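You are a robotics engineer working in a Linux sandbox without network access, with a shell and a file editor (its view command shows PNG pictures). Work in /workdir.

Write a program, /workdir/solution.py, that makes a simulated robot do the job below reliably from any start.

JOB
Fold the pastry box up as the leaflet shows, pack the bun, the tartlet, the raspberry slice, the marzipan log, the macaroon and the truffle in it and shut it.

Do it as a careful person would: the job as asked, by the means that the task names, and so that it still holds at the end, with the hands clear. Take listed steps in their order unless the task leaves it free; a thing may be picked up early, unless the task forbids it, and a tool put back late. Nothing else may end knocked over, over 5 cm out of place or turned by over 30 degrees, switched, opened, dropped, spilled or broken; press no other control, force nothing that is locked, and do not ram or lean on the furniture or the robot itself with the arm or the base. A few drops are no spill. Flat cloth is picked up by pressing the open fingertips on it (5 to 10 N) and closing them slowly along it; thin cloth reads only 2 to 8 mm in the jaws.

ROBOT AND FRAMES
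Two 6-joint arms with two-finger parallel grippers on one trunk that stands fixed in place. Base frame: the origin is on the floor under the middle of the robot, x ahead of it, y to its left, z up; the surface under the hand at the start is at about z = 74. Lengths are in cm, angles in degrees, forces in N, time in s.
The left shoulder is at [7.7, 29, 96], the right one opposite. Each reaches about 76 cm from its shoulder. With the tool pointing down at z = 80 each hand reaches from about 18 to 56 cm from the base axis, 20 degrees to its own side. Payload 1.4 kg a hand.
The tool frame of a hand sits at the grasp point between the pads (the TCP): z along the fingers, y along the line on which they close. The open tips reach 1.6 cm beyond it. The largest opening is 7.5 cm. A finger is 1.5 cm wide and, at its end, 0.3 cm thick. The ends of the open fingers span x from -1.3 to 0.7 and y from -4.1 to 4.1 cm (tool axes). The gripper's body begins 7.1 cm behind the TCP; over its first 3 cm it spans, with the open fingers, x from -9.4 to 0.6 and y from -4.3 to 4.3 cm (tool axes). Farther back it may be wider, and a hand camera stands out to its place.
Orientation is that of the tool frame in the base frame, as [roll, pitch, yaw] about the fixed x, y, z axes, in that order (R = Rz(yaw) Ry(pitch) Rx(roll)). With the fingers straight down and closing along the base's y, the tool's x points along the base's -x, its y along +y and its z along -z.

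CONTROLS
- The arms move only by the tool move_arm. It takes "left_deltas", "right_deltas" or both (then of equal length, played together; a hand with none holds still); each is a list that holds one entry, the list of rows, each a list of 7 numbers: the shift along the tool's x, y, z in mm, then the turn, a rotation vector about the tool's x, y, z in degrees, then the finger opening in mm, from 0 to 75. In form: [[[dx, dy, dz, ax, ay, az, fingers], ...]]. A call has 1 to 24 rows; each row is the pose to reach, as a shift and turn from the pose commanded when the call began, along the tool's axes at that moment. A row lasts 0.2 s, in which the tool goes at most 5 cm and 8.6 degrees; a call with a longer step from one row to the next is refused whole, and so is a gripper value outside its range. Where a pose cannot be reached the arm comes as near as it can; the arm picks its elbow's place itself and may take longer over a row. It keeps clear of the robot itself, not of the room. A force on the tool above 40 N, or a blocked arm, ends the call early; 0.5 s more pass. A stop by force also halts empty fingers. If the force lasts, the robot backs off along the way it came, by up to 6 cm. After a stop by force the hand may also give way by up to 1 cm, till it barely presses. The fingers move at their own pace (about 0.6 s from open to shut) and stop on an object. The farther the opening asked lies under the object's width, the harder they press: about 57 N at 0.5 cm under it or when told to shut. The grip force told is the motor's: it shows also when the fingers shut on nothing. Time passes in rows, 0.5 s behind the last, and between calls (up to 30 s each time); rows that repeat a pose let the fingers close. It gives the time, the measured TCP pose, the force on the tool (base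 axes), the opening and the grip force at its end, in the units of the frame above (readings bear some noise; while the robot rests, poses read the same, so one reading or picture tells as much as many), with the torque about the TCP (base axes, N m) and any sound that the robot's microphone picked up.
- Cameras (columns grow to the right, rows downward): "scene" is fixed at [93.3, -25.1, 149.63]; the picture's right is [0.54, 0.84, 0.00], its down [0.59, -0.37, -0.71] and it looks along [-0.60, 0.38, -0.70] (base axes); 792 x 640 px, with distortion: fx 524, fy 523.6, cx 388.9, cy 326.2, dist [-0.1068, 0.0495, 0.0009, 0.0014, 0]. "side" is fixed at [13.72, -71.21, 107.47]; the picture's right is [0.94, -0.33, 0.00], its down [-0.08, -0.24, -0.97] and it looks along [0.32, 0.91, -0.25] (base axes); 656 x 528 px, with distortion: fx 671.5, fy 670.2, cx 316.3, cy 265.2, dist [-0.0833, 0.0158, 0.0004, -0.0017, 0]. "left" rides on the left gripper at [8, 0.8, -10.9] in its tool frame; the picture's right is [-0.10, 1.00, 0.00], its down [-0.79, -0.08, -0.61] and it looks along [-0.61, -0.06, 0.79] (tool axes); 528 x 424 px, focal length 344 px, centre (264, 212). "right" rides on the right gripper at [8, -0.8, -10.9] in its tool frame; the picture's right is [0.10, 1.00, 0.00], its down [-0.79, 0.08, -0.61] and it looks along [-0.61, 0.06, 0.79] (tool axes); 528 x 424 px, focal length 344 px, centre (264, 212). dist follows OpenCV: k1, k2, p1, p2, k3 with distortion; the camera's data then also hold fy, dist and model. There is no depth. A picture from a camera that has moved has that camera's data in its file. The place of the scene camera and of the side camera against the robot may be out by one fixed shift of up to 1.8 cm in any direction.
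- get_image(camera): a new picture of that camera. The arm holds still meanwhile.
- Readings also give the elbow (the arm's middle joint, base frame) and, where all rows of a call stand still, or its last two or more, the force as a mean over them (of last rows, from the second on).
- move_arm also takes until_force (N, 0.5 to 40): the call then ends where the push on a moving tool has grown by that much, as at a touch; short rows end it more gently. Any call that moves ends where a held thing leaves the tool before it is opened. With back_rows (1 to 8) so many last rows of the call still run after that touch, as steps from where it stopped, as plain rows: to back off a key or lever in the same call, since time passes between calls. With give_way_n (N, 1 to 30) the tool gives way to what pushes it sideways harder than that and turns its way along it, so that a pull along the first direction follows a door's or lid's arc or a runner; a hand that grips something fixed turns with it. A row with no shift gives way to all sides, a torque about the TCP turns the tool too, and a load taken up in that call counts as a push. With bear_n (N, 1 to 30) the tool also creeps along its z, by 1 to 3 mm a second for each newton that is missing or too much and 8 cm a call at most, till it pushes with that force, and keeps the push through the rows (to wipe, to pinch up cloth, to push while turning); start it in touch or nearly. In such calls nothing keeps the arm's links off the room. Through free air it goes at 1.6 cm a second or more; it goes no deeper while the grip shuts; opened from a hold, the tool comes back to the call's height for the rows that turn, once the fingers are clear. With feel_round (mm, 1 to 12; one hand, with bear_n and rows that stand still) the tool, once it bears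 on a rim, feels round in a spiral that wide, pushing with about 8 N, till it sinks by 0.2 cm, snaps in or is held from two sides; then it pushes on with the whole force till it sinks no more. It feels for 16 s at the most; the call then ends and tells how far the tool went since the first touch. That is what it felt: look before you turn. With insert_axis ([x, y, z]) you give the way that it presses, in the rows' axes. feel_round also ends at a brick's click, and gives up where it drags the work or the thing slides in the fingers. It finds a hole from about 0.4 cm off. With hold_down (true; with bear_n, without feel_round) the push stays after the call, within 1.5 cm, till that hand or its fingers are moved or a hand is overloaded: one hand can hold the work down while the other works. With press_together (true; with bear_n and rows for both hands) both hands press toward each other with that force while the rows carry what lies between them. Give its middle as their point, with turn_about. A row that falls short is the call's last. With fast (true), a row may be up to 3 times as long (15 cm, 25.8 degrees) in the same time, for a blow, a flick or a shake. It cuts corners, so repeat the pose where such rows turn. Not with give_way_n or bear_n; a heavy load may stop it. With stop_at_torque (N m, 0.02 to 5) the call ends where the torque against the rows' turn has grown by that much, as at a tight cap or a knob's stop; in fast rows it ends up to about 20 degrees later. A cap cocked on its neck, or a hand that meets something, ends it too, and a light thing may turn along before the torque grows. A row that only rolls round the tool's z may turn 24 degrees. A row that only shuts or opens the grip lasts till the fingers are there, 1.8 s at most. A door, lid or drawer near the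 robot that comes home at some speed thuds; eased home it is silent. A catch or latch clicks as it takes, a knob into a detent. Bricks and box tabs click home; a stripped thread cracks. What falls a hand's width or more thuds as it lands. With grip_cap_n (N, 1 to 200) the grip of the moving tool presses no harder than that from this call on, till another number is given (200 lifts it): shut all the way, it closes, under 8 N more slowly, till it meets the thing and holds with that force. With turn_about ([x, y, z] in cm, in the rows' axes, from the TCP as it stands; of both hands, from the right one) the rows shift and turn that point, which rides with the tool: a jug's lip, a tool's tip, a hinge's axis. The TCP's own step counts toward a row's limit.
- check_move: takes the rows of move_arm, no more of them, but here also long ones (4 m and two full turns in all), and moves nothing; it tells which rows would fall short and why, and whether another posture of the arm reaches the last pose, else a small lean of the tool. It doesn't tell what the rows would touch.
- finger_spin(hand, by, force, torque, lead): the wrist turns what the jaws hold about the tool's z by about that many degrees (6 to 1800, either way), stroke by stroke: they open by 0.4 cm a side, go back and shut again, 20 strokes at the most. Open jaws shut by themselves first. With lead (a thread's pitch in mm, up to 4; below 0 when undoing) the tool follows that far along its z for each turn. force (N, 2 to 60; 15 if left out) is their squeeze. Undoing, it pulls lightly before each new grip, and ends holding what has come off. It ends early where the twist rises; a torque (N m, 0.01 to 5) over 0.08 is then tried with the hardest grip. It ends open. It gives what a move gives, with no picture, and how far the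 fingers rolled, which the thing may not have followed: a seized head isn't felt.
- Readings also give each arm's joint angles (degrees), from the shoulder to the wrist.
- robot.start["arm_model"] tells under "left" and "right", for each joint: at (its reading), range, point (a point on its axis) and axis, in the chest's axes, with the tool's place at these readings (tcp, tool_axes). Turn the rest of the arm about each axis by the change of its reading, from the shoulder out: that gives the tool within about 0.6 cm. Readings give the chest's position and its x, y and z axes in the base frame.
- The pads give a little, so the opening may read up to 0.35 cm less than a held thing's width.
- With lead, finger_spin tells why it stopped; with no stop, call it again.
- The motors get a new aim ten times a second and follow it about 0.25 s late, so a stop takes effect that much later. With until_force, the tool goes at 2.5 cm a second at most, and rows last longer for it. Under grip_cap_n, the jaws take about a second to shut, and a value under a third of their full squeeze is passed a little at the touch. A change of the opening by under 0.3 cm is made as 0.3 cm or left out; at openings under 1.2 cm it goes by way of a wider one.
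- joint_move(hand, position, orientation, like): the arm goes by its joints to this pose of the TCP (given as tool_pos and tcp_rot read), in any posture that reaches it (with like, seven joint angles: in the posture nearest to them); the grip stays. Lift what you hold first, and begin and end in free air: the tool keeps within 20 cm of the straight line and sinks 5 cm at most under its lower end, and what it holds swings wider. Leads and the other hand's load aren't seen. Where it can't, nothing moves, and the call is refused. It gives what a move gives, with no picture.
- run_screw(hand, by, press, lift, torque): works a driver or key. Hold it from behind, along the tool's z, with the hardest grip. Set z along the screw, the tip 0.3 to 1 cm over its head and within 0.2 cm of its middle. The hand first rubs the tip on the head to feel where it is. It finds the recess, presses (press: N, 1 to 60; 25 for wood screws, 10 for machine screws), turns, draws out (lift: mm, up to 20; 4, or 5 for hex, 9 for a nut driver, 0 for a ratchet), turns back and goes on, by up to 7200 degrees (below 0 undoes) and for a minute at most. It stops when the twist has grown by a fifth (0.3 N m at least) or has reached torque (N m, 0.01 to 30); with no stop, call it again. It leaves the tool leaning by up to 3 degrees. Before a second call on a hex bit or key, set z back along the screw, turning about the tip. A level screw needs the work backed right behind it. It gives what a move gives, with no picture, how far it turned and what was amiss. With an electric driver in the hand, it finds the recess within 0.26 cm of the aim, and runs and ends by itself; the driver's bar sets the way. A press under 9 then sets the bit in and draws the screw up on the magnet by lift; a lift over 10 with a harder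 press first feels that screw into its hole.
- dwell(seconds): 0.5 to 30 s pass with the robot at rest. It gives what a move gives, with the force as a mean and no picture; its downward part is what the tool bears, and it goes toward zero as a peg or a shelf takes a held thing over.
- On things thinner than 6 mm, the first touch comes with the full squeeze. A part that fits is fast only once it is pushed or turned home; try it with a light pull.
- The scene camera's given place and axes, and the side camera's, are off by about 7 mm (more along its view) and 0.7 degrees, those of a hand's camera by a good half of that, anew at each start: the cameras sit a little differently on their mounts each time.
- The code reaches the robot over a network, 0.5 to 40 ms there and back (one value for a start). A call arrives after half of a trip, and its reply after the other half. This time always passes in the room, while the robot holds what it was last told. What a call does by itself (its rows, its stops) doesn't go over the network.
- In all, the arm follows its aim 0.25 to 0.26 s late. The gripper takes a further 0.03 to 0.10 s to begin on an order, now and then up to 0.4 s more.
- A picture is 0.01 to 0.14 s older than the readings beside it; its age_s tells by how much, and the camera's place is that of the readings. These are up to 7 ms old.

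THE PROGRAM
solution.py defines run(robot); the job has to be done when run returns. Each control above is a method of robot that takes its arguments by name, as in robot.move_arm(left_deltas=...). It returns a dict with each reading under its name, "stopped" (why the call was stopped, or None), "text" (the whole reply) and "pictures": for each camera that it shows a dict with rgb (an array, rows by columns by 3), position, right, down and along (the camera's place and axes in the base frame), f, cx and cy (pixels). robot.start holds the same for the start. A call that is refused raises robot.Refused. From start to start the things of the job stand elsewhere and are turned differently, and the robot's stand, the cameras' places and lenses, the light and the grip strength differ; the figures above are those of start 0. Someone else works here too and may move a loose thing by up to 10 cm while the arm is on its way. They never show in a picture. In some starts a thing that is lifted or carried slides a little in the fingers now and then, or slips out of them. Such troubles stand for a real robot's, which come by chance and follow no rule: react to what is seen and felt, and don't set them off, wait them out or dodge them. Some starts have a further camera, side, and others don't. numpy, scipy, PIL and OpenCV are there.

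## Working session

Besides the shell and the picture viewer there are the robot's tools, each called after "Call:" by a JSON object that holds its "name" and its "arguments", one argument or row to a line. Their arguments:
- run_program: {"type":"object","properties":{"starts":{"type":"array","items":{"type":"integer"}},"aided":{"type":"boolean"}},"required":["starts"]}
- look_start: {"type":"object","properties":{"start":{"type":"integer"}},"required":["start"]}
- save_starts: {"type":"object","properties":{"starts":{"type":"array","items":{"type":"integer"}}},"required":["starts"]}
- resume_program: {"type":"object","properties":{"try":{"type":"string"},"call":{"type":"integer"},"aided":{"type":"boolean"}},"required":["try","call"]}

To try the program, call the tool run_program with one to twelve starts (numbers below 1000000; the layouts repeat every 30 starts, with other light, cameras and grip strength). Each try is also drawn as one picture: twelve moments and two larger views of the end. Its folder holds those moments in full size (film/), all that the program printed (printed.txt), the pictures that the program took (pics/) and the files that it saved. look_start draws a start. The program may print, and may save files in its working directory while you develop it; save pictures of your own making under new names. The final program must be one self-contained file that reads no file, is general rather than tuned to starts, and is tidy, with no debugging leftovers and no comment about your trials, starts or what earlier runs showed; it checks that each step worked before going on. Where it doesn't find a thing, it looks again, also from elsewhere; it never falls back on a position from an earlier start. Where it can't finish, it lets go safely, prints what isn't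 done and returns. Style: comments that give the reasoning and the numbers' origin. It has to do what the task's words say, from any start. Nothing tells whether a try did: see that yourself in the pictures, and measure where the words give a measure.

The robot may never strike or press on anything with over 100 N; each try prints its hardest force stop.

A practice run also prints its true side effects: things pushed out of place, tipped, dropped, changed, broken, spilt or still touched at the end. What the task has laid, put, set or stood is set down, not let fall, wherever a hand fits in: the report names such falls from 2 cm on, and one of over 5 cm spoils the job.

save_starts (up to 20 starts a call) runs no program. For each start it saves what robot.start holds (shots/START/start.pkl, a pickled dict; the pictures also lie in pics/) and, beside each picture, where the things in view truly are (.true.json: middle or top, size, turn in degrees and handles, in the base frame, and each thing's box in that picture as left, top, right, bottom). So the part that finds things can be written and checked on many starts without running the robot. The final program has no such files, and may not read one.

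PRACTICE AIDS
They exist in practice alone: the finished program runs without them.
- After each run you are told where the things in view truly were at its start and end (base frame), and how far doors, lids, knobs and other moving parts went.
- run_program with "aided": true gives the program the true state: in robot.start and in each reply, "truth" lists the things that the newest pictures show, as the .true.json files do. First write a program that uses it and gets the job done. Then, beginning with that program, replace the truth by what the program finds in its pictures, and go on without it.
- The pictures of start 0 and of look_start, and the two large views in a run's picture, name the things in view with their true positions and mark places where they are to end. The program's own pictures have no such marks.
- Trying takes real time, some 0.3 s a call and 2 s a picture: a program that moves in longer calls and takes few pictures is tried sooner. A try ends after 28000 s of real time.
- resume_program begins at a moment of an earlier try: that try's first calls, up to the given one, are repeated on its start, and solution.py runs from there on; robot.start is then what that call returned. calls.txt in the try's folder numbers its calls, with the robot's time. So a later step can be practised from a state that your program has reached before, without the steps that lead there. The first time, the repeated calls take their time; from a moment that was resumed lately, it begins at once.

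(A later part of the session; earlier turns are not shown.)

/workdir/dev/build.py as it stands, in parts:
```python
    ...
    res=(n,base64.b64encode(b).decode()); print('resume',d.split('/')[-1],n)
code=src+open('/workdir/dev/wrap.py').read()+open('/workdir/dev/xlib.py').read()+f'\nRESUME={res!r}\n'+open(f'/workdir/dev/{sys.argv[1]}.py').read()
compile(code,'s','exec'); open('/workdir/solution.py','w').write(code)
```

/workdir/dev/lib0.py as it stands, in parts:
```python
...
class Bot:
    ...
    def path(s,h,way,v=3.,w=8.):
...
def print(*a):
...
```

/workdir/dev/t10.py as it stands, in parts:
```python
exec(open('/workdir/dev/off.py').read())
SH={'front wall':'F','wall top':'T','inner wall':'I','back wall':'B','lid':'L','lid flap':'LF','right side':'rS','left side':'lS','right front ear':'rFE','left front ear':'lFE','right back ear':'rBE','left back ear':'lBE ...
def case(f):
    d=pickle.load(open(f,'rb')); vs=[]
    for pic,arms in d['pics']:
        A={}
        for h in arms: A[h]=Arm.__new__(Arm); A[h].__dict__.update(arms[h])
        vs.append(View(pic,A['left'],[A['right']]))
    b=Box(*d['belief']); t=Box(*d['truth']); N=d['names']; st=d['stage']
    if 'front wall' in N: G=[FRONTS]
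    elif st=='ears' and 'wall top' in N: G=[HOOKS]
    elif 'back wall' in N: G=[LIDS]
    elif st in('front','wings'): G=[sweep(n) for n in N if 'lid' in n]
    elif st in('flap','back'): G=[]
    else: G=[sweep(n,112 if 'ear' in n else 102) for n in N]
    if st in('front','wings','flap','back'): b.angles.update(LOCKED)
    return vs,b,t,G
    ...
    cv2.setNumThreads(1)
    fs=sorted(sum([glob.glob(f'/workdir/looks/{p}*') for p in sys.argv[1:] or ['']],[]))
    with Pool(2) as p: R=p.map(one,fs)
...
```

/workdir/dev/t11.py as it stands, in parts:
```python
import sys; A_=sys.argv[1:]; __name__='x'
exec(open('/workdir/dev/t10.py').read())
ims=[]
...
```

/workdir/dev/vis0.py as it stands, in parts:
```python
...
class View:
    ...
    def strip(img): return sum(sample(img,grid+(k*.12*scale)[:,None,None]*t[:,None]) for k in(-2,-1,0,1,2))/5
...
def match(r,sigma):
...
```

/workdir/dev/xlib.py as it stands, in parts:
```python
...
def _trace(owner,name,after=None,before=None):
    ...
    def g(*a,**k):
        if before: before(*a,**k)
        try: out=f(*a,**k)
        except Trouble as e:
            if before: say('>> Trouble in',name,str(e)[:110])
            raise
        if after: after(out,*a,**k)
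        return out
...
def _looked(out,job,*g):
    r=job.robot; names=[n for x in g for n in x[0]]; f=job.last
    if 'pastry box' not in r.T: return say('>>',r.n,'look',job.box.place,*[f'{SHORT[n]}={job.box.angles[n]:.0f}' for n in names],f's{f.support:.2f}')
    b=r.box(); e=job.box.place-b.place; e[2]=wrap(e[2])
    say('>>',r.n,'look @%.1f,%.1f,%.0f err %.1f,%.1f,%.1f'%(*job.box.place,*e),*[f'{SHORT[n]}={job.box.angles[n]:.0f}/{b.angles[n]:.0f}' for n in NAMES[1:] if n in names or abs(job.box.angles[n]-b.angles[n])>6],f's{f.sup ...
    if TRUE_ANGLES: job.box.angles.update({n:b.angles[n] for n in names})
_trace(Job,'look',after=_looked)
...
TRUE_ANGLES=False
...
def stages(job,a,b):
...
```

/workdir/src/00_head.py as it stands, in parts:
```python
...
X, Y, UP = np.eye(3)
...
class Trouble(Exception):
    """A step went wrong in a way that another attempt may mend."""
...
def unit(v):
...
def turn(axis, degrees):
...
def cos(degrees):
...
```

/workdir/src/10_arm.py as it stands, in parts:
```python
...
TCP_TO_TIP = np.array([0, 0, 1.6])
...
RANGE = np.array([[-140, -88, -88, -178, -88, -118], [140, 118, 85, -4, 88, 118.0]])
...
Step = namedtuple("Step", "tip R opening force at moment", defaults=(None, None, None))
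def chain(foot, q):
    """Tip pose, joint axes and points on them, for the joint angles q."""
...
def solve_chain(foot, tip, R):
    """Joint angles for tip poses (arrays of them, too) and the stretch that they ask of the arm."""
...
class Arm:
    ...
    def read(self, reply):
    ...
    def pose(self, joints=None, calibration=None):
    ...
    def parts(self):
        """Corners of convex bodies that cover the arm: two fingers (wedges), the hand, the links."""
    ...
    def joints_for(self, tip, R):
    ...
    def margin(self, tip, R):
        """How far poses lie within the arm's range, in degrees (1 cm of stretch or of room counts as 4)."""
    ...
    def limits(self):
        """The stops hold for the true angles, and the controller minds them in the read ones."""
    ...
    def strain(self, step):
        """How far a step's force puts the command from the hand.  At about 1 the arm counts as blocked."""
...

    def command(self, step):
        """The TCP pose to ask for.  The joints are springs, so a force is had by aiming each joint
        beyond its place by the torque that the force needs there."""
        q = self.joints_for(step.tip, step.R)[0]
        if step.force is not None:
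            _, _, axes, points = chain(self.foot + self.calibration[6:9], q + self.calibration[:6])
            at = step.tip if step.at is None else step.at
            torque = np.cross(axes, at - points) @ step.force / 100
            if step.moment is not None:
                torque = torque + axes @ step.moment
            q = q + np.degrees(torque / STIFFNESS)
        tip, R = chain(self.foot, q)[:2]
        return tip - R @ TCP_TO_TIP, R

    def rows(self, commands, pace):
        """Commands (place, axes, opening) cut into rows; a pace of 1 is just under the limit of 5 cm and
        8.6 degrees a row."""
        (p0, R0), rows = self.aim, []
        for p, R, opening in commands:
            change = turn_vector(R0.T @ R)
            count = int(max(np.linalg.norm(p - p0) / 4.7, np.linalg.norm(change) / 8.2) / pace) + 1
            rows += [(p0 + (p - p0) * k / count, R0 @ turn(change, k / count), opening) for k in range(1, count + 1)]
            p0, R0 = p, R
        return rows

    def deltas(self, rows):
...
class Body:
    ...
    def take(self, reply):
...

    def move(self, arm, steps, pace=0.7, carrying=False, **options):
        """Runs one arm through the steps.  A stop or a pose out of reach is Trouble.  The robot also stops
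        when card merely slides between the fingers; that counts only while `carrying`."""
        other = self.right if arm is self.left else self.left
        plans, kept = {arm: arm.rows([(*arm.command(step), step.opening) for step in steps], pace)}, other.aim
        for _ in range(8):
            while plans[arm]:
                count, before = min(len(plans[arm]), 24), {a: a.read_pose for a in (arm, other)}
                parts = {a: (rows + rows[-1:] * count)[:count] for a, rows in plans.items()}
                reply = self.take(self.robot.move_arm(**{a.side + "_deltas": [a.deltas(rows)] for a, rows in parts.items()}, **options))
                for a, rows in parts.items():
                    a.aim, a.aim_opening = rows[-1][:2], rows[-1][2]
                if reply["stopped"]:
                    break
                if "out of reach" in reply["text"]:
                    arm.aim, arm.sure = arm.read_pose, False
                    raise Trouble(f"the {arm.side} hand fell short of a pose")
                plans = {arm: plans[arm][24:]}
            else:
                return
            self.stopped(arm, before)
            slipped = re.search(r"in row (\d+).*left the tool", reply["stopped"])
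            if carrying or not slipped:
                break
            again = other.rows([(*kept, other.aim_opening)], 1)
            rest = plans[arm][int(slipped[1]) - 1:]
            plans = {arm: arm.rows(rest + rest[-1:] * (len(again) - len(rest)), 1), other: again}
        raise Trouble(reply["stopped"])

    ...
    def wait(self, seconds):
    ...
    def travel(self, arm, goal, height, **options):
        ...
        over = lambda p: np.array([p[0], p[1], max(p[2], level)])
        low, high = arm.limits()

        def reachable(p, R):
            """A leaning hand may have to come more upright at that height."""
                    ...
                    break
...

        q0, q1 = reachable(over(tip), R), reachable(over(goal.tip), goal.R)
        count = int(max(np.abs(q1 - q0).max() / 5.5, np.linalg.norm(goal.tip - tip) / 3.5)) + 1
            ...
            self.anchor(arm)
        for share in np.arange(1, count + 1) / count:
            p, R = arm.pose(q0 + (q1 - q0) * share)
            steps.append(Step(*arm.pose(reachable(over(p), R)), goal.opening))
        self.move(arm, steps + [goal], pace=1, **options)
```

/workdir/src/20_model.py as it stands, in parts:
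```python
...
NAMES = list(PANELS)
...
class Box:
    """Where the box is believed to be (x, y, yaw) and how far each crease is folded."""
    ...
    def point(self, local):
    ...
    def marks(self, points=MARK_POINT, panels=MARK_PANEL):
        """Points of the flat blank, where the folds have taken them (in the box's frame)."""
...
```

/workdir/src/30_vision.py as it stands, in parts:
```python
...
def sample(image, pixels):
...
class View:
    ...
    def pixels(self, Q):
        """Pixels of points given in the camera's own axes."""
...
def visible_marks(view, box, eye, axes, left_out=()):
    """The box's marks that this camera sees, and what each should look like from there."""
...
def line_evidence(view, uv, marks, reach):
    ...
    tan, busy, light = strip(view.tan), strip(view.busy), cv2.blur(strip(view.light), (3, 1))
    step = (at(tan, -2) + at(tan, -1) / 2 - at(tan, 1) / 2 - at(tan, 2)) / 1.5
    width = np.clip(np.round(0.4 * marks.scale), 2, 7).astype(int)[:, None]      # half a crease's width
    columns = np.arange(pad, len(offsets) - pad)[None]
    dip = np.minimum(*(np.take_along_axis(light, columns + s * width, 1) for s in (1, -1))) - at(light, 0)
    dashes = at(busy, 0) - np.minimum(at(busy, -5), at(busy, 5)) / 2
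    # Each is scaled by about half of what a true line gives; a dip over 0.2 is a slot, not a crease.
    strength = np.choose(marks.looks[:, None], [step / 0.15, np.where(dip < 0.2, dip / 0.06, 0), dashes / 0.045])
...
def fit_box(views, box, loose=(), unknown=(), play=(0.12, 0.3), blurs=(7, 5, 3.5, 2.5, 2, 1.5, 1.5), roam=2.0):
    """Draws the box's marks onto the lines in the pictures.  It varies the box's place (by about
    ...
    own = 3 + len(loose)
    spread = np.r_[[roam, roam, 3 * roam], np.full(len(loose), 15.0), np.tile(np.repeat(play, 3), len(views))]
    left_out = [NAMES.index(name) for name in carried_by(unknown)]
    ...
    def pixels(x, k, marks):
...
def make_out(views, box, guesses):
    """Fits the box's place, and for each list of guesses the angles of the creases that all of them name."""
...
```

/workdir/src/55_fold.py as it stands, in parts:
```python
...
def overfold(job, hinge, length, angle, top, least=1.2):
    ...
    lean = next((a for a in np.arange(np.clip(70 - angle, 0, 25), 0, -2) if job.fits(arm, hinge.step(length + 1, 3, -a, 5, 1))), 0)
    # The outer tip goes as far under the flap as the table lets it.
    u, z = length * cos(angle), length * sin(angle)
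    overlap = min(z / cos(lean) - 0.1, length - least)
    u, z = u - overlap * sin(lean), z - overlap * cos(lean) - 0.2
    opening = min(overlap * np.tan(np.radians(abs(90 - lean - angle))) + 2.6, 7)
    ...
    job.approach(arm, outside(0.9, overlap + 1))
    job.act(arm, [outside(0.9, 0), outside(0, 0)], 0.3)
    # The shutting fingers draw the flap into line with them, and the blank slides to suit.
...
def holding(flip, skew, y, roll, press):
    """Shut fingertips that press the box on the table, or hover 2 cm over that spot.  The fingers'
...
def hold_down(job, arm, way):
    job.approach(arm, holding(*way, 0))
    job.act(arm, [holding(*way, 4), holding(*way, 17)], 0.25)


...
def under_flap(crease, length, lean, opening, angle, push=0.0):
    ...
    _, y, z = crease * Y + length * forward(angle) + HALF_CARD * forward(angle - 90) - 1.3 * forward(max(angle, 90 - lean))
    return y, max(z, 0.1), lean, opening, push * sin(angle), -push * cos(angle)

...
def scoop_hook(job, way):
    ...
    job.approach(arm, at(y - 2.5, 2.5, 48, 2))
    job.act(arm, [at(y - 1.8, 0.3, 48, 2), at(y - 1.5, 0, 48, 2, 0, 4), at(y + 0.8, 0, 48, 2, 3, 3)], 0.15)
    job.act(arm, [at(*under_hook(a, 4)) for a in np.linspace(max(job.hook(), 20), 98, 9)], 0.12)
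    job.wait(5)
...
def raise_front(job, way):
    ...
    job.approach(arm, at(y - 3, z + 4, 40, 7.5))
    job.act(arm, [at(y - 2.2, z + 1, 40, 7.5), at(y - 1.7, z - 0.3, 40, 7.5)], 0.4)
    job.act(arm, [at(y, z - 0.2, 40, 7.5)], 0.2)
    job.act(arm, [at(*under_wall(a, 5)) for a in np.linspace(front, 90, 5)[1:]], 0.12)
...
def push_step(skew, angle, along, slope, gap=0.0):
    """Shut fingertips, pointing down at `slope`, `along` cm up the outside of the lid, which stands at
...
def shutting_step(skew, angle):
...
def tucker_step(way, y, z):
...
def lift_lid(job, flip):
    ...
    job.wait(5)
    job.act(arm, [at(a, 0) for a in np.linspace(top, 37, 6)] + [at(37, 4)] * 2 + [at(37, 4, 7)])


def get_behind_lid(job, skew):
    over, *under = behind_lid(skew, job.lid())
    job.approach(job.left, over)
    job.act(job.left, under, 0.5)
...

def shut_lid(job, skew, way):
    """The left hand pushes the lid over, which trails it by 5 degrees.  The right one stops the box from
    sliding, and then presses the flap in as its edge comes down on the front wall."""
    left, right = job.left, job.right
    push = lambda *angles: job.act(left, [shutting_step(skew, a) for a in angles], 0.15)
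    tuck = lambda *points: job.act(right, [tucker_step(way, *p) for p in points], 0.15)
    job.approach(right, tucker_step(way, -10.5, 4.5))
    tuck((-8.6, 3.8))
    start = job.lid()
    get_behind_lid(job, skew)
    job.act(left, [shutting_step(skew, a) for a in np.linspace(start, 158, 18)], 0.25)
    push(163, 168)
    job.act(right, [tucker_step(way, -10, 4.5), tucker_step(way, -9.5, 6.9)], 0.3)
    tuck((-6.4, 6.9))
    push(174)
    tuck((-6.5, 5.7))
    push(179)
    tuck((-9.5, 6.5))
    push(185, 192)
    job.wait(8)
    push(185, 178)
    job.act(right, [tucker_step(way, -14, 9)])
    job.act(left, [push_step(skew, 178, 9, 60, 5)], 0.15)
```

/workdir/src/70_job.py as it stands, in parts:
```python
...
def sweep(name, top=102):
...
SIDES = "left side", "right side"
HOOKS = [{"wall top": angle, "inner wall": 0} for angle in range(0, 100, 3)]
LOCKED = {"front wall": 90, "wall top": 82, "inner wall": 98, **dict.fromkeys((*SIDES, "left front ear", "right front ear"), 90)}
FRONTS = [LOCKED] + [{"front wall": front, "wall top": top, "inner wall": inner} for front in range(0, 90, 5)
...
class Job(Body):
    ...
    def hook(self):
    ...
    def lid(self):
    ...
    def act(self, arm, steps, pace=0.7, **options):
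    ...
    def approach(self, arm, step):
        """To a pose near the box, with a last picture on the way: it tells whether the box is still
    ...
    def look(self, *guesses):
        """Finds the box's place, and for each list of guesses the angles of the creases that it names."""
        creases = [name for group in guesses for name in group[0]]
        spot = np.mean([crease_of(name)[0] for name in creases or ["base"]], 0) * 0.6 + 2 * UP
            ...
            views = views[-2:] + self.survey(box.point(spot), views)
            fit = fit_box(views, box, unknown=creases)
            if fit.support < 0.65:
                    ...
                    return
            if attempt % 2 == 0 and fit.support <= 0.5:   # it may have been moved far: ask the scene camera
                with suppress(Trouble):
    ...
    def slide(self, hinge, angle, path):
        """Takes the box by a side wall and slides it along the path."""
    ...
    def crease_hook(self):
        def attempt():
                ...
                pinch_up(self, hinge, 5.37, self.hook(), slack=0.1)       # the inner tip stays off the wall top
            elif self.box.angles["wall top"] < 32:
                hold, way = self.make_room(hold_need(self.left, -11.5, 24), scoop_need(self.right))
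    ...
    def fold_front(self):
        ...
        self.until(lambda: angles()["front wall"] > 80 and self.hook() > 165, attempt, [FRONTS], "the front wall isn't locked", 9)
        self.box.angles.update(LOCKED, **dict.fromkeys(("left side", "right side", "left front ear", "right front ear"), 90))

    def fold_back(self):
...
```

View /tmp/m.png

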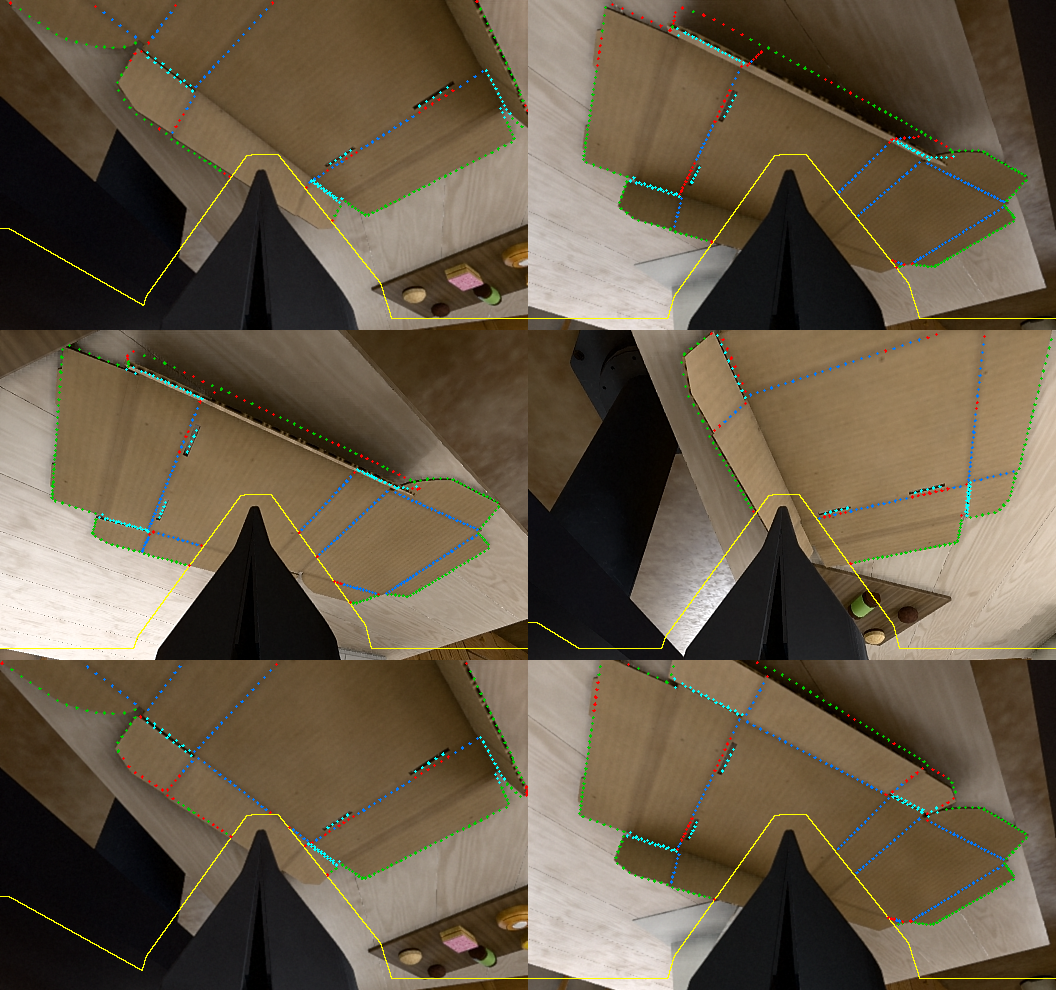

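```bash
cd /workdir && cat > dev/t12.py <<'E'
import sys; A_=sys.argv[1:]; __name__='x'
exec(open('/workdir/dev/t10.py').read())
np.set_printoptions(precision=2,linewidth=250)
for p,k in (('062_start7_0164',1),('065_start26_0060',0),('062_start7_0150',1),('062_start7_0150',0)):
    vs,b,t,G=case(glob.glob(f'/workdir/looks/{p}*')[0]); v=vs[k]; fit=fit_box([v],t,unknown=['left side'],roam=.01); m=visible_marks(v,t,fit.eye,fit.axes)
    s=(m.panels==NAMES.index('left side'))&(m.points[:,0]<-13.9); uv=v.pixels((t.point(t.marks(m.points,m.panels))-fit.eye)@fit.axes)[s]
    line=uv[:,None]+np.arange(-8,24,1)[None,:,None]*m.normals[s][:,None]
    print(p,s.sum(),m.looks[s][:3],m.scale[s].mean())
    for nm in('tan','light','busy'): print(nm,' '.join(f'{x*(100 if nm!="light" else 10):3.0f}' for x in sample(getattr(v,nm),line).mean(0)))
E
python dev/t12.py
```

```text
062_start7_0164 26 [0 0 0] 11.843282812213703
tan  43  42  42  41  44  57  84 115 132 143 148 148 148 149 149 148 149 150 151 149 148 147 145 142 137 132 128 124 121 118 114 111
light  47  47  47  47  46  42  36  30  29  28  27  27  27  28  28  28  29  29  29  30  30  31  31  32  32  33  33  34  34  35  35  35
busy  13  10  13  24  37  48  52  47  38  28  19  12   8   6   6   6   5   5   5   6   6   6   6   6   6   6   6   6   5   5   5   4
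065_start26_0060 26 [0 0 0] 12.044297386448537
tan  53  43  41  47  67  94 107 108 111 110 107 106 104 102 100  98  97  96  94  92  90  88  85  82  79  76  74  71  69  66  64  62
light  46  48  49  47  41  34  31  33  33  33  33  33  34  34  34  34  35  35  35  35  35  36  36  36  37  37  37  38  38  38  39  39
busy  20  25  34  46  53  53  46  36  25  16   8   5   4   3   3   3   3   3   3   3   4   4   4   4   4   4   4   4   4   4   4   4
062_start7_0150 26 [0 0 0] 11.46788365668625
tan  49  49  48  46  48  58  83 120 140 143 145 146 148 147 142 136 130 124 118 113 108 104 101  97  94  91  88  86  80  76  74  72
light  47  47  47  47  46  42  34  27  26  27  28  29  30  31  32  33  34  35  35  36  37  37  37  38  38  38  38  39  38  38  38  38
busy   2   6  14  27  42  54  57  48  34  21  13  11  11  12  12  11  10   9   8   7   6   5   4   4   4   4   4   4   4   3   3   3
062_start7_0150 13 [0 0 0] 9.824112014104257
tan  49  49  49  49  48  47  45  43  41  37  34  31  30  30  30  29  29  29  29  28  28  28  27  27  27  27  27  27  27  27  27  27
light  46  46  46  46  46  46  46  46  45  44  44  44  44  44  45  45  45  45  46  46  46  46  46  46  46  46  47  47  47  47  47  47
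busy   1   1   1   1   2   3   5   7   8   7   5   4   3   3   3   3   3   3   3   2   2   2   2   2   2   2   1   1   1   1   1   1
```

```bash
cd /workdir && python - <<'E'
p='/workdir/src/30_vision.py'; s=open(p).read()
s=s.replace('''    step = (at(tan, -2) + at(tan, -1) / 2 - at(tan, 1) / 2 - at(tan, 2)) / 1.5
''','''    step = (at(tan, -2) + at(tan, -1) / 2 - at(tan, 1) / 2 - at(tan, 2)) / 1.5
    # The shadow under a raised flap is browner than the card.  It fades out slowly, which is no edge,
    # and against it the true edge shows as a drop in light.
    step -= np.maximum(np.minimum(at(tan, -7) - at(tan, -3), at(tan, 3) - at(tan, 7)), 0)
    step = np.maximum(step, (at(light, -3) - at(light, 0) - 0.25) * 0.3)
''')
s=s.replace("np.full(len(loose), 15.0)",'[4 if name in ("wall top", "inner wall") else 15 for name in loose]')
open(p,'w').write(s)
E
export OMP_NUM_THREADS=1 OPENBLAS_NUM_THREADS=1; time python dev/t10.py
```

```text
062_start14_0485 err [ 0.   0.1 -0.7] T=12/16 I=1/-1 s0.83 1.2s
062_start14_0534 err [ 0.   0.  -0.4] T=10/15 I=6/4 s0.84 1.1s
062_start7_0164 err [-0.5 -0.2 -1.5] lS=65/56 s0.76 1.2s
065_start22_0266 err [-0.  -0.1 -0.7] rFE=86/76 rBE=90/91 lFE=74/76 lBE=91/90 s0.92 4.0s
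065_start22_0287 err [ 0.1 -0.2 -0.6] T=12/6 I=-5/3 s0.90 1.2s
065_start22_0331 err [ 0.1 -0.2 -0.7] T=48/44 I=-0/5 s0.92 1.1s
065_start22_0346 err [-0.  -0.1 -0.6] T=64/60 I=0/5 s0.93 1.1s
065_start22_0366 err [-0.  -0.1 -0.7] F=22/24 T=55/60 I=13/4 s0.93 3.3s
065_start22_0385 err [ 0.  -0.1 -0.9] F=41/44 T=63/56 I=2/4 s0.91 3.3s
065_start22_0415 err [ 0.1 -0.  -0.1] F=50/54 T=60/61 I=23/18 s0.92 3.4s
065_start22_0450 err [ 0.1 -0.1 -0.9] F=90/90 T=75/80 I=99/98 s0.89 3.1s
065_start22_0514 err [-0.2 -0.1 -0.1] lW=64/56 s0.94 1.1s
065_start22_0654 err [-0.1  0.1 -0.3] rW=53/57 s0.91 1.1s
065_start22_0906 err [ 0.4  1.7 -0.4] B=72/52 L=36/53 s0.84 4.6s
065_start22_0962 err [-0.  -0.2 -0.6] B=24/13 L=76/77 s0.84 5.0s
065_start26_0368 err [-0.  -0.1  0.3] T=15/8 I=-5/2 s0.89 1.1s
165 rms [0.11 0.16 0.47] median worst 1.3463506043770934 support 0.908675799086758
real	1m52.492s
user	3m30.497s
sys	0m0.805s
```

```bash
cd /workdir && f=runs/065_start22/out.txt; s(){ awk -v a=$1 -v b=$2 '($1+0>=a && $1+0<=b) || ($1=="NOTE" && $2>=a && $2<=b)' $f | cut -c1-125; echo; }; s 46 51; s 464 470; s 557 571; s 391 408; s 421 443
```

```text
46 l -14.3,3.1,12.95 z26,-5 o4.65 g0 f4,-1,3
47 l -12.6,0.1,8.39 z19,-1 o4.65 g0 f-0,1,2
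49 l -12.5,0.0,3.49 z20,-1 o4.65 g0 f-0,-1,3
50 l -12.9,0.0,3.11 z19,-0 o4.65 g0 f3,-0,-2
   NOTE 51 stopped in row 3 (left hand): the force on the tool passed its limit at 40 N (the readings are from after the stop
51 l -11.9,0.0,0.70 z19,-0 o4.65 g0 f1,-0,1

464 l -9.0,19.6,12.27 z2,-3 o7.11 g0 f3,1,0
465 l -9.3,22.1,7.89 z3,0 o7.11 g0 f0,-1,3
467 l -9.8,22.1,1.29 z3,0 o7.11 g0 f0,0,2
468 l -10.0,22.2,-0.11 z2,0 o7.09 g0 f2,-1,9
469 l -10.3,22.1,-0.37 z1,0 o6.48 g0 f1,1,25
   NOTE 470 stopped in row 2 (left hand): the force on the tool passed its limit at 40 N (the readings are from after the sto
470 l -9.8,22.0,-0.04 z2,-0 o6.17 g0 f0,1,0

557 l 10.0,21.9,8.00 z-2,-0 o7.01 g0 f2,0,2
559 l 9.8,22.2,1.49 z-2,-0 o7.01 g0 f-0,-0,1
560 l 9.5,22.1,0.92 z-3,-0 o7.01 g0 f-2,-0,-0
561 l 9.7,22.0,-0.18 z-3,-1 o6.99 g0 f-6,-2,7
562 l 9.7,22.0,-0.49 z-2,-1 o6.52 g0 f0,-1,22
563 l 9.0,22.0,-0.66 z-4,-1 o5.89 g12 f5,-0,21
564 l 8.7,22.0,-0.13 z8,0 o5.79 g8 f9,0,21 rW=18
565 l 8.7,22.0,-0.13 z8,0 o5.79 g8 f6,-1,22
566 l 8.1,21.8,-0.01 z15,-0 o3.44 g0 f4,1,20 rW=5 @38.6,22.7,1.9 t0
567 l 7.9,21.8,-0.03 z15,-0 o3.33 g0 f1,-1,21
568 l 8.0,21.9,0.13 z22,0 o3.33 g0 f-3,-2,26
569 l 8.0,21.9,0.13 z22,0 o3.33 g0 f-3,-2,26
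570 l 9.7,22.1,1.29 z28,0 o3.38 g0 f2,1,0 @38.8,22.8,0.9 t0
571 l 12.5,21.9,7.06 z0,-0 o7.47 g0 f-10,-2,-0 @38.7,22.8,1.9 t0

391 r -0.3,-11.5,10.41 z30,38 o7.50 g0 f1,1,1 rBE=89
393 r -0.4,-11.5,7.70 z31,38 o7.50 g0 f1,1,3
394 r -0.3,-11.6,7.23 z31,38 o7.50 g0 f-1,-0,-3
395 r -0.5,-9.8,4.36 z30,38 o7.50 g0 f-3,-6,3
396 r -0.5,-6.1,6.92 z30,48 o7.50 g0 f-1,-9,4 F=95 T=49 rFE=112 lFE=115
397 r -0.5,-6.4,6.07 z30,48 o6.86 g1 f0,-6,1 rFE=110 lFE=110
398 r -0.4,-5.7,5.05 z30,27 o5.60 g0 f-3,-14,7 T=58 I=12 rFE=118 lS=78 lFE=118
399 r -0.4,-5.8,5.19 z30,19 o5.04 g5 f-4,-16,12 I=16 rFE=120 lS=79 lFE=120 @37.3,22.9,-1.1 t0
400 r -0.3,-6.0,4.72 z31,34 o6.02 g2 f4,-1,3 F=94 T=64 I=6 rFE=115 lFE=115
401 r -0.4,-5.9,4.76 z30,27 o5.45 g1 f-2,-12,7 T=65 I=12 rFE=116 lS=81 lFE=116
402 r -0.5,-5.8,4.90 z30,16 o4.88 g7 f-6,-19,14 T=63 I=19 rFE=117 lS=82 lFE=117
403 r -0.5,-6.0,5.06 z30,4 o4.29 g18 f-4,-14,17 F=92 T=51 I=40 rFE=116 lS=84 lFE=116
404 r -0.3,-6.4,5.25 z31,1 o3.14 g0 f-1,-4,18 T=63 I=26 rFE=118 lS=85 lFE=117
405 r -0.2,-6.4,5.26 z32,1 o2.58 g7 f-6,-9,19 F=92 T=69 I=19
406 r 0.3,-7.1,5.34 z33,1 o0.00 g41 f-0,2,13 T=79 I=11 rFE=116 lS=88 lFE=116
407 r 0.4,-6.9,5.51 z33,2 o2.41 g0 f-2,-2,7 F=79 T=83 I=17 rFE=98 lS=87 lFE=96
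408 r -0.3,-7.0,6.75 z30,7 o6.00 g0 f1,1,-1 F=54 T=61 I=18 rFE=79 lS=81 lFE=81

421 r -0.1,-11.2,10.42 z30,38 o7.50 g0 f1,1,2
423 r -0.3,-11.1,7.91 z30,38 o7.50 g0 f1,1,2
424 r -0.2,-11.2,7.64 z30,38 o7.50 g0 f0,1,-1
425 r -0.2,-9.5,4.65 z30,38 o7.50 g0 f-4,-6,4
426 r -0.5,-6.2,7.06 z31,48 o7.50 g0 f-5,-11,7 F=94 T=49 I=16 rFE=109 lS=79 lFE=113 @37.4,23.1,-0.1 t0
427 r -0.7,-6.5,5.96 z30,48 o6.73 g1 f-1,-7,3 F=93 rFE=107 lFE=105
428 r -0.6,-5.9,4.77 z30,27 o5.51 g1 f-3,-12,6 T=46 I=33 rFE=108 lS=80 lFE=106
429 r -0.7,-5.8,4.55 z29,19 o5.07 g4 f-6,-18,11 T=44 I=45 lS=82
430 r -0.6,-6.0,4.36 z31,34 o6.12 g2 f2,-3,4 F=92 T=57 I=21 rFE=104 lS=82 lFE=103
431 r -0.7,-5.9,4.07 z30,27 o5.59 g2 f-2,-8,3 T=55 I=34 rFE=103 lS=83 lFE=102
432 r -0.8,-6.0,3.72 z29,16 o4.77 g4 f-2,-12,10 F=91 T=48 I=58 rFE=100 lS=85 lFE=100
   NOTE 433 stopped in row 10 (right hand): the held thing left the tool; the commanded pose is now the measured one
433 r -1.3,-6.4,0.56 z28,3 o4.03 g2 f-0,0,0 F=88 T=92 I=46 rFE=90 lS=89 lFE=90
434 l -2.6,2.4,-0.21 z-0,-27 o0.00 g40 f1,2,18 I=50
434 r -1.5,-6.4,0.40 z27,3 o3.76 g8 f-3,-12,6
435 r -1.5,-6.7,0.40 z26,0 o3.25 g7 f-2,-8,8 F=89 T=96 I=54 rFE=90 lS=90 lFE=90
436 r -1.4,-7.1,0.40 z27,0 o2.62 g14 f0,-5,10 T=97 I=61 rFE=90 lFE=90
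437 r -1.2,-8.0,0.59 z28,-1 o0.84 g53 f2,4,2 F=90 T=72 I=108 lS=88
438 r -0.9,-8.1,1.33 z29,-1 o2.43 g0 f2,4,-2 T=80 I=100
   NOTE 439 heard: click, click
439 r -0.5,-6.5,6.99 z30,8 o6.04 g0 f2,3,-2 T=80 I=98
440 r -0.8,-6.6,11.72 z29,8 o6.04 g0 f0,-0,-1
441 r -0.8,-6.5,12.29 z29,8 o6.04 g0 f-6,-11,-2
442 r -12.7,-68.4,21.76 z0,-0 o0.00 g40 f-3,3,-2
443 l -3.1,2.0,7.21 z-1,-28 o0.00 g40 f-1,-0,-3
```

```bash
cd /workdir && python - <<'E'
def sub(p,a,b,n=1):
    s=open(p).read(); assert s.count(a)>=1,(p,a); open(p,'w').write(s.replace(a,b) if n==0 else s.replace(a,b,n))
p='src/10_arm.py'
sub(p,'''    def command(self, step):
        """The TCP pose to ask for.  The joints are springs, so a force is had by aiming each joint
        beyond its place by the torque that the force needs there."""
        q = self.joints_for(step.tip, step.R)[0]
''','''    def nearest_joints(self, tip, R):
        """Joint angles within range for a pose.  High up, a hand that leans inward has to come more upright."""
        (low, high), across = self.limits(), unit(np.cross(tip - self.foot, UP))
        for tilt in range(0, 46, 2):
            q = self.joints_for(tip, turn(across, tilt) @ R)[0]
            if q[3] < -60 or self.margin(tip, turn(across, tilt) @ R) > 1.5:
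                break
        return np.clip(q, low + 1, high - 1)

    def command(self, step):
        """The TCP pose to ask for.  The joints are springs, so a force is had by aiming each joint
        beyond its place by the torque that the force needs there."""
        q = self.joints_for(step.tip, step.R)[0] if step.force is not None and step.force.any() else self.nearest_joints(step.tip, step.R)
''')
sub(p,'''        tip, R = chain(self.foot, q)[:2]
        return tip - R @ TCP_TO_TIP, R
''','''        return self.tcp_pose(q)

    def tcp_pose(self, q):
        tip, R = chain(self.foot, np.clip(q, RANGE[0] + 0.5, RANGE[1] - 0.5))[:2]
        return tip - R @ TCP_TO_TIP, R
''')
sub(p,'''            rows += [(p0 + (p - p0) * k / count, R0 @ turn(change, k / count), opening) for k in range(1, count + 1)]
''','''            for share in np.arange(1, count + 1) / count:
                axes = R0 @ turn(change, share)
                rows.append((*self.tcp_pose(solve_chain(self.foot, p0 + (p - p0) * share + axes @ TCP_TO_TIP, axes)[0]), opening))
''')
sub(p,'''    def move(self, arm, steps, pace=0.7, carrying=False, **options):
        """Runs one arm through the steps.  A stop or a pose out of reach is Trouble.  The robot also stops
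        when card merely slides between the fingers; that counts only while `carrying`."""
        other = self.right if arm is self.left else self.left
        plans, kept = {arm: arm.rows([(*arm.command(step), step.opening) for step in steps], pace)}, other.aim
''','''    def move(self, arm, steps, pace=0.7, carrying=False, along=(), **options):
        """Runs one arm through the steps, and the other one through a few `along` with it.  A stop or a
        pose out of reach is Trouble.  The robot also stops when card merely slides between the fingers;
        that counts only while `carrying`."""
        other = self.right if arm is self.left else self.left
        plans = {a: a.rows([(*a.command(step), step.opening) for step in todo], pace) for a, todo in ((arm, steps), (other, along)) if todo}
        kept = plans[other][-1][:2] if along else other.aim
''')
sub(p,'''                reply = self.take(self.robot.move_arm(**{a.side + "_deltas": [a.deltas(rows)] for a, rows in parts.items()}, **options))
''','''                try:
                    reply = self.take(self.robot.move_arm(**{a.side + "_deltas": [a.deltas(rows)] for a, rows in parts.items()}, **options))
                except self.robot.Refused as refusal:
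                    raise Trouble(refusal)
''')
s=open(p).read(); a=s.index('        low, high = arm.limits()\n\n        def reachable'); b=s.index('        q0, q1 = reachable')
s=s[:a]+s[b:]; s=s.replace('reachable(over','arm.nearest_joints(over').replace('''steps.append(Step(*arm.pose(arm.nearest_joints(over(p), R)), goal.opening))''','steps.append(Step(over(p), R, goal.opening))'); open(p,'w').write(s)

p='src/55_fold.py'
sub(p,'''    overlap = min(z / cos(lean) - 0.1, length - least)
''','''    overlap = min(z / cos(lean) - 0.25, length - least)
''')
sub(p,'''    # The outer tip goes as far under the flap as the table lets it.
''','''    # The outer tip goes as far under the flap as it can without touching the table, where it would jam.
''')
sub(p,"[outside(0.9, 0), outside(0, 0)]","[outside(0.9, 0.3), outside(0, 0)]")
sub(p,'''    job.act(arm, [holding(*way, 4), holding(*way, 17)], 0.25)
''','''    press = next((press for press in range(17, 8, -1) if arm.strain(job.box.step(holding(*way, press))) < 0.8), 8)
    job.act(arm, [holding(*way, 4), holding(*way, press)], 0.25)
''')
sub(p,'''    job.act(arm, [at(y - 1.8, 0.3, 48, 2), at(y - 1.5, 0, 48, 2, 0, 4), at(y + 0.8, 0, 48, 2, 3, 3)], 0.15)
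''','''    # The tip feels for the table and then keeps just off it: pushed along it, it would jam.
    job.act(arm, [at(y - 1.2, 0.3, 48, 2), at(y - 1.2, -0.15, 48, 2, 0, 3)], 0.15)
    z = (arm.pose()[0] - job.box.step(at(y, 0, 48, 2)).tip)[2].clip(-0.4, 0.2)
    job.act(arm, [at(y - 1.1, z + 0.4, 48, 2), at(y + 0.9, z + 0.4, 48, 2, 2)], 0.15)
''')
sub(p,"return y, max(z, 0.1), lean","return y, max(z, 0.3), lean")
sub(p,'''[at(y - 2.2, z + 1, 40, 7.5), at(y - 1.7, z - 0.3, 40, 7.5)], 0.4)
    job.act(arm, [at(y, z - 0.2, 40, 7.5)], 0.2)''','''[at(y - 2.2, z + 1, 40, 7.5), at(y - 1.7, z - 0.2, 40, 7.5)], 0.4)
    job.act(arm, [at(y, z - 0.1, 40, 7.5)], 0.2)''')
sub(p,'''    job.act(arm, [at(a, 0) for a in np.linspace(top, 37, 6)] + [at(37, 4)] * 2 + [at(37, 4, 7)])
''','''    job.act(arm, [at(a, 0) for a in np.linspace(top, 37, 6)] + [at(37, 4)] * 2 + [at(37, 4, 7)])
    job.box.angles["back wall"] = 20
''')
sub(p,'''    get_behind_lid(job, skew)
    job.act(job.left, [raising_step''','''    get_behind_lid(job, skew)
    job.box.angles.update({"back wall": 43, "lid": 8})
    job.act(job.left, [raising_step''')
s=open(p).read(); s=s[:s.index('def shut_lid')]+'''def shut_lid(job, skew, way):
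    """The left hand pushes the lid over, which trails it by 5 degrees.  The right one stops the box from
    sliding, and then holds the flap in while its edge comes down past the front wall."""
    left, right = job.left, job.right
    pushing, tucker = lambda *angles: [shutting_step(skew, a) for a in angles], lambda *point: tucker_step(way, *point)
    job.approach(right, tucker(-10.5, 4.5))
    job.act(right, [tucker(-8.6, 3.8)], 0.15)
    start = job.lid()
    get_behind_lid(job, skew)
    job.box.angles.update({"back wall": 52, "lid": 52})   # where it springs back to if it isn't held
    job.act(left, pushing(*np.linspace(start, 156, 18)), 0.25)
    for high in (164, 162, 160):
        job.act(left, pushing(high - 4, high), 0.15)
        rise = (164 - high) / 4                           # the flap's crease is 0.25 cm higher for each degree
        job.act(right, [tucker(-10.5, 4.5), tucker(-10, 8 + rise)], 0.3)
        job.act(right, [tucker(-6.1, 8 + rise)], 0.15)
        job.act(left, pushing(*np.linspace(high, 175, 8)), 0.3,
                along=[job.box.step(tucker(*point)) for point in np.linspace((-6.1, 8 + rise), (-6.4, 5.7), 8)])
        # A flap that stands on the wall holds the hand 1.2 cm up; pushing on would bend it out.
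        if (left.pose()[0] - job.box.step(*pushing(175)).tip)[2] < 0.95:
            break
        job.act(left, pushing(168, 156), 0.15)
    else:
        job.act(right, [tucker(-14, 6)])
        job.act(left, pushing(*np.linspace(156, 100, 10)), 0.3)
        return job.act(left, [push_step(skew, 100, 9, 50, 4), push_step(skew, 100, 21, 50, 4)], 0.4)
    job.act(left, pushing(179), 0.15)
    job.act(right, [tucker(-9.5, 6.5)], 0.15)
    job.act(left, pushing(185, 192), 0.15)
    job.wait(8)
    job.act(left, pushing(185, 178), 0.15)
    job.act(right, [tucker(-14, 9)])
    job.act(left, [push_step(skew, 178, 9, 60, 5)], 0.15)


'''; open(p,'w').write(s)

p='src/70_job.py'
sub(p,'''HOOKS = [{"wall top": angle, "inner wall": 0} for angle in range(0, 100, 3)]
''','')
sub(p,'[HOOKS]','[sweep("wall top")]')
sub(p,'''        self.box.angles.update(LOCKED, **dict.fromkeys(("left side", "right side", "left front ear", "right front ear"), 90))
''','''        self.box.angles.update(LOCKED)
''')
s=open(p).read(); a=s.index('            fit = fit_box(views, box, unknown=creases)'); b=s.index('            if attempt % 2 == 0')
s=s[:a]+'''            fit = make_out(views, box, guesses)
            self.last = fit
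            if fit.support > 0.55 and fit.doubt[:2].max() < 0.3:
                self.box = fit.box
                return
            if fit.support > 0.5:
                box = Box(fit.box.place, box.angles)
'''+s[b:]
s=s.replace('creases = [name for group in guesses for name in group[0]]','creases = [name for group in guesses for name in group[-1]]')
s=s.replace('elif self.box.angles["wall top"] < 32','elif self.hook() < 34')
open(p,'w').write(s)
sub('dev/t10.py','G=[HOOKS]',"G=[sweep('wall top')]; b.angles['inner wall']=0; t.angles['wall top']+=t.angles['inner wall']")
sub('dev/xlib.py','for n in x[0]]','for n in x[-1]]')
sub('dev/xlib.py',"    if TRUE_ANGLES: job.box","    if 'wall top' in names and len(names)==1: b.angles['wall top']+=b.angles['inner wall']\n    if TRUE_ANGLES: job.box")
E
sed -n '/def travel/,$p' src/10_arm.py
cat > dev/x7.py <<'E'
def main(job):
    job.box.angles.update(LOCKED); job.box.angles.update({'back wall':20,'lid':0})
    stages(job,'back','shut')
E
python dev/build.py x7 065_start22 758
```

```text
    def travel(self, arm, goal, height, **options):
        """To a pose by way of a safe height over the table.  The wrist joints go straight to their
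        new angles, so that the last one unwinds the way that it can."""
        (tip, R), level = arm.pose(), TABLE + height
        over = lambda p: np.array([p[0], p[1], max(p[2], level)])
        q0, q1 = arm.nearest_joints(over(tip), R), arm.nearest_joints(over(goal.tip), goal.R)
        count = int(max(np.abs(q1 - q0).max() / 5.5, np.linalg.norm(goal.tip - tip) / 3.5)) + 1
        steps = [Step(*arm.pose(q0), arm.aim_opening)]
        if not arm.sure:
            self.move(arm, steps)
            self.anchor(arm)
        for share in np.arange(1, count + 1) / count:
            p, R = arm.pose(q0 + (q1 - q0) * share)
            steps.append(Step(over(p), R, goal.opening))
        self.move(arm, steps + [goal], pace=1, **options)


resume 065_start22 758
```

```bash
cd /workdir && cat > dev/x3.py <<'E'
def main(job): stages(job,'bearings','shut')
E
cat > dev/sum.py <<'E'
# terse summary: sum.py 066 [start]
import sys,glob,re,os
for d in sorted(glob.glob(f'/workdir/runs/{sys.argv[1]}_start{sys.argv[2] if len(sys.argv)>2 else "*"}')):
    if not os.path.exists(d+'/out.txt'): print('####',d,'no out'); continue
    out=['####',os.path.basename(d)]; L=open(d+'/out.txt',errors='ignore').read().split('\n'); last=''
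    for i,l in enumerate(L):
        if l.startswith('== MARK'): out.append('\n ['+l[8:]+']')
        elif l.startswith('>> Trouble'):
            t=l.split(None,4)[-1]; t='40N' if 'limit' in t else 'BLOCKED' if 'blocked' in t else 'LOST' if 'left the tool' in t else t[:40]
            if t!=last: out.append(f'!{t}!')
            last=t; continue
        elif m:=re.match(r'>> (\d+) look @(\S+) err (\S+)(.*) s(\S+)',l):
            e=[float(x) for x in m[3].split(',')]; a=[]
            for n,x,y in re.findall(r'(\w+)=(-?\d+)/(-?\d+)',m[4]): a.append(f'{n}={x}' + (f'/{y}' if abs(int(x)-int(y))>4 else ''))
            out.append('→'+','.join(a)+(f' ERR{m[3]}' if max(abs(e[0]),abs(e[1]))>.45 or abs(e[2])>2 else '')+(f' s{m[5]}' if float(m[5])<.75 else '')+';')
        elif m:=re.match(r'>> (\d+) look \[(.*)\](.*) s(\S+)',l): out.append('→'+m[3].strip().replace(' ',',')+(f' s{m[4]}' if float(m[4])<.75 else '')+';')
        elif m:=re.match(r'>> (\d+) slide \S+ \[(.*)\]',l): out.append(f'{m[1]}:slide({",".join(x.rstrip(".") for x in m[2].split())})')
        elif m:=re.match(r'>> (\d+) (pinch_up|overfold|flatten|scoop_hook|lift_front|raise_front|lock_front|lift_lid|raise_back|shut_lid)',l): out.append(f'{m[1]}:{m[2].split("_")[0]}')
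        elif m:=re.match(r'>> \d+ cal (\w+) False',l): out.append(f'!cal {m[1]}!')
        elif m:=re.match(r'>> plan (\S+)',l):
            if float(m[1])<.3: out.append(f'(plan{m[1]})')
        elif l.startswith('>> P '): out.append(l[5:]+';')
        elif l.startswith('!!'): out.append('\n'+'\n'.join(L[i:i+(1 if 'GiveUp' in l else 25)]))
        elif l.startswith('END'): out.append(l)
        elif 'click' in l: out.append('click')
        elif 'thud' in l: out.append('THUD')
        if l.startswith('>>'): last=''
    print(' '.join(out))
E
python dev/sum.py 065 22 | head -c 1500; python dev/build.py x3
```

```text
#### 065_start22 
 [bearings 25] 25:pinch →lS=19; 45:overfold !40N! →lS=19; 59:overfold →lS=58; (plan-1.38) 74:pinch →rS=14; (plan0.25) 94:slide(37,16,-16) →; (plan-0.26) 106:pinch →rS=20; 130:overfold →rS=58; (plan-1.39) 145:overfold →rS=79; 159:slide(40,21,17) →; 171:overfold →lS=81; 
 [sides 185] 185:slide(37,22,-2) →; 
 [rcal 219] →rFE=76,rBE=91,lFE=74,lBE=92; 
 [ears 266] 266:pinch →T=6,I=2; 293:scoop !40N! →T=6,I=3; 316:scoop →T=44,I=5; 331:overfold →T=60,I=5; 
 [hook 346] 351:lift →F=23,T=65/60,I=-0; 370:raise →F=96/44,T=90/56,I=91/4; 390:lock →F=96/54,T=91/61,I=93/18; 420:lock click →F=90,T=88/80,I=91/98,rS=78/89,rFE=76/90,lS=81/89,lFE=76/90; 
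 [front 450] 450:slide(38,23,-4) →T=90/80,I=90/98; 463:pinch !40N! →T=90/80,I=90/98,lW=-1; 478:pinch →T=90/80,I=90/98,lW=19; 499:overfold →T=90/81,I=90/98,lW=62/56; 514:overfold →T=90/81,I=90/98,lW=75; 528:flatten →T=90/81,I=90/98,lW=60/89; 543:slide(37,22,1) →T=90/81,I=90/98; 556:pinch →T=90/81,I=90/98,rW=4; 576:pinch →T=90/81,I=90/98,rW=4; 597:pinch →T=90/81,I=90/98,rW=10; 618:pinch →T=90/81,I=90/98,rW=16; 639:overfold →T=90/81,I=90/98,rW=54; 654:overfold →T=90/81,I=90/98,rW=82; 669:flatten →T=90/81,I=90/98,rW=92; 
 [wings 684] 684:pinch →T=90/81,I=90/98,LF=27/21; 705:overfold →T=90/81,I=90/98,LF=60; 720:overfold →T=90/81,I=90/98,LF=81; 
 [flap 735] 743:lift →T=90/81,I=90/98,B=19,L=0; !BLOCKED! →T=90/81,I=90/98,B=20,L=-1; !BLOCKED! →T=90/81,I=90/98
```

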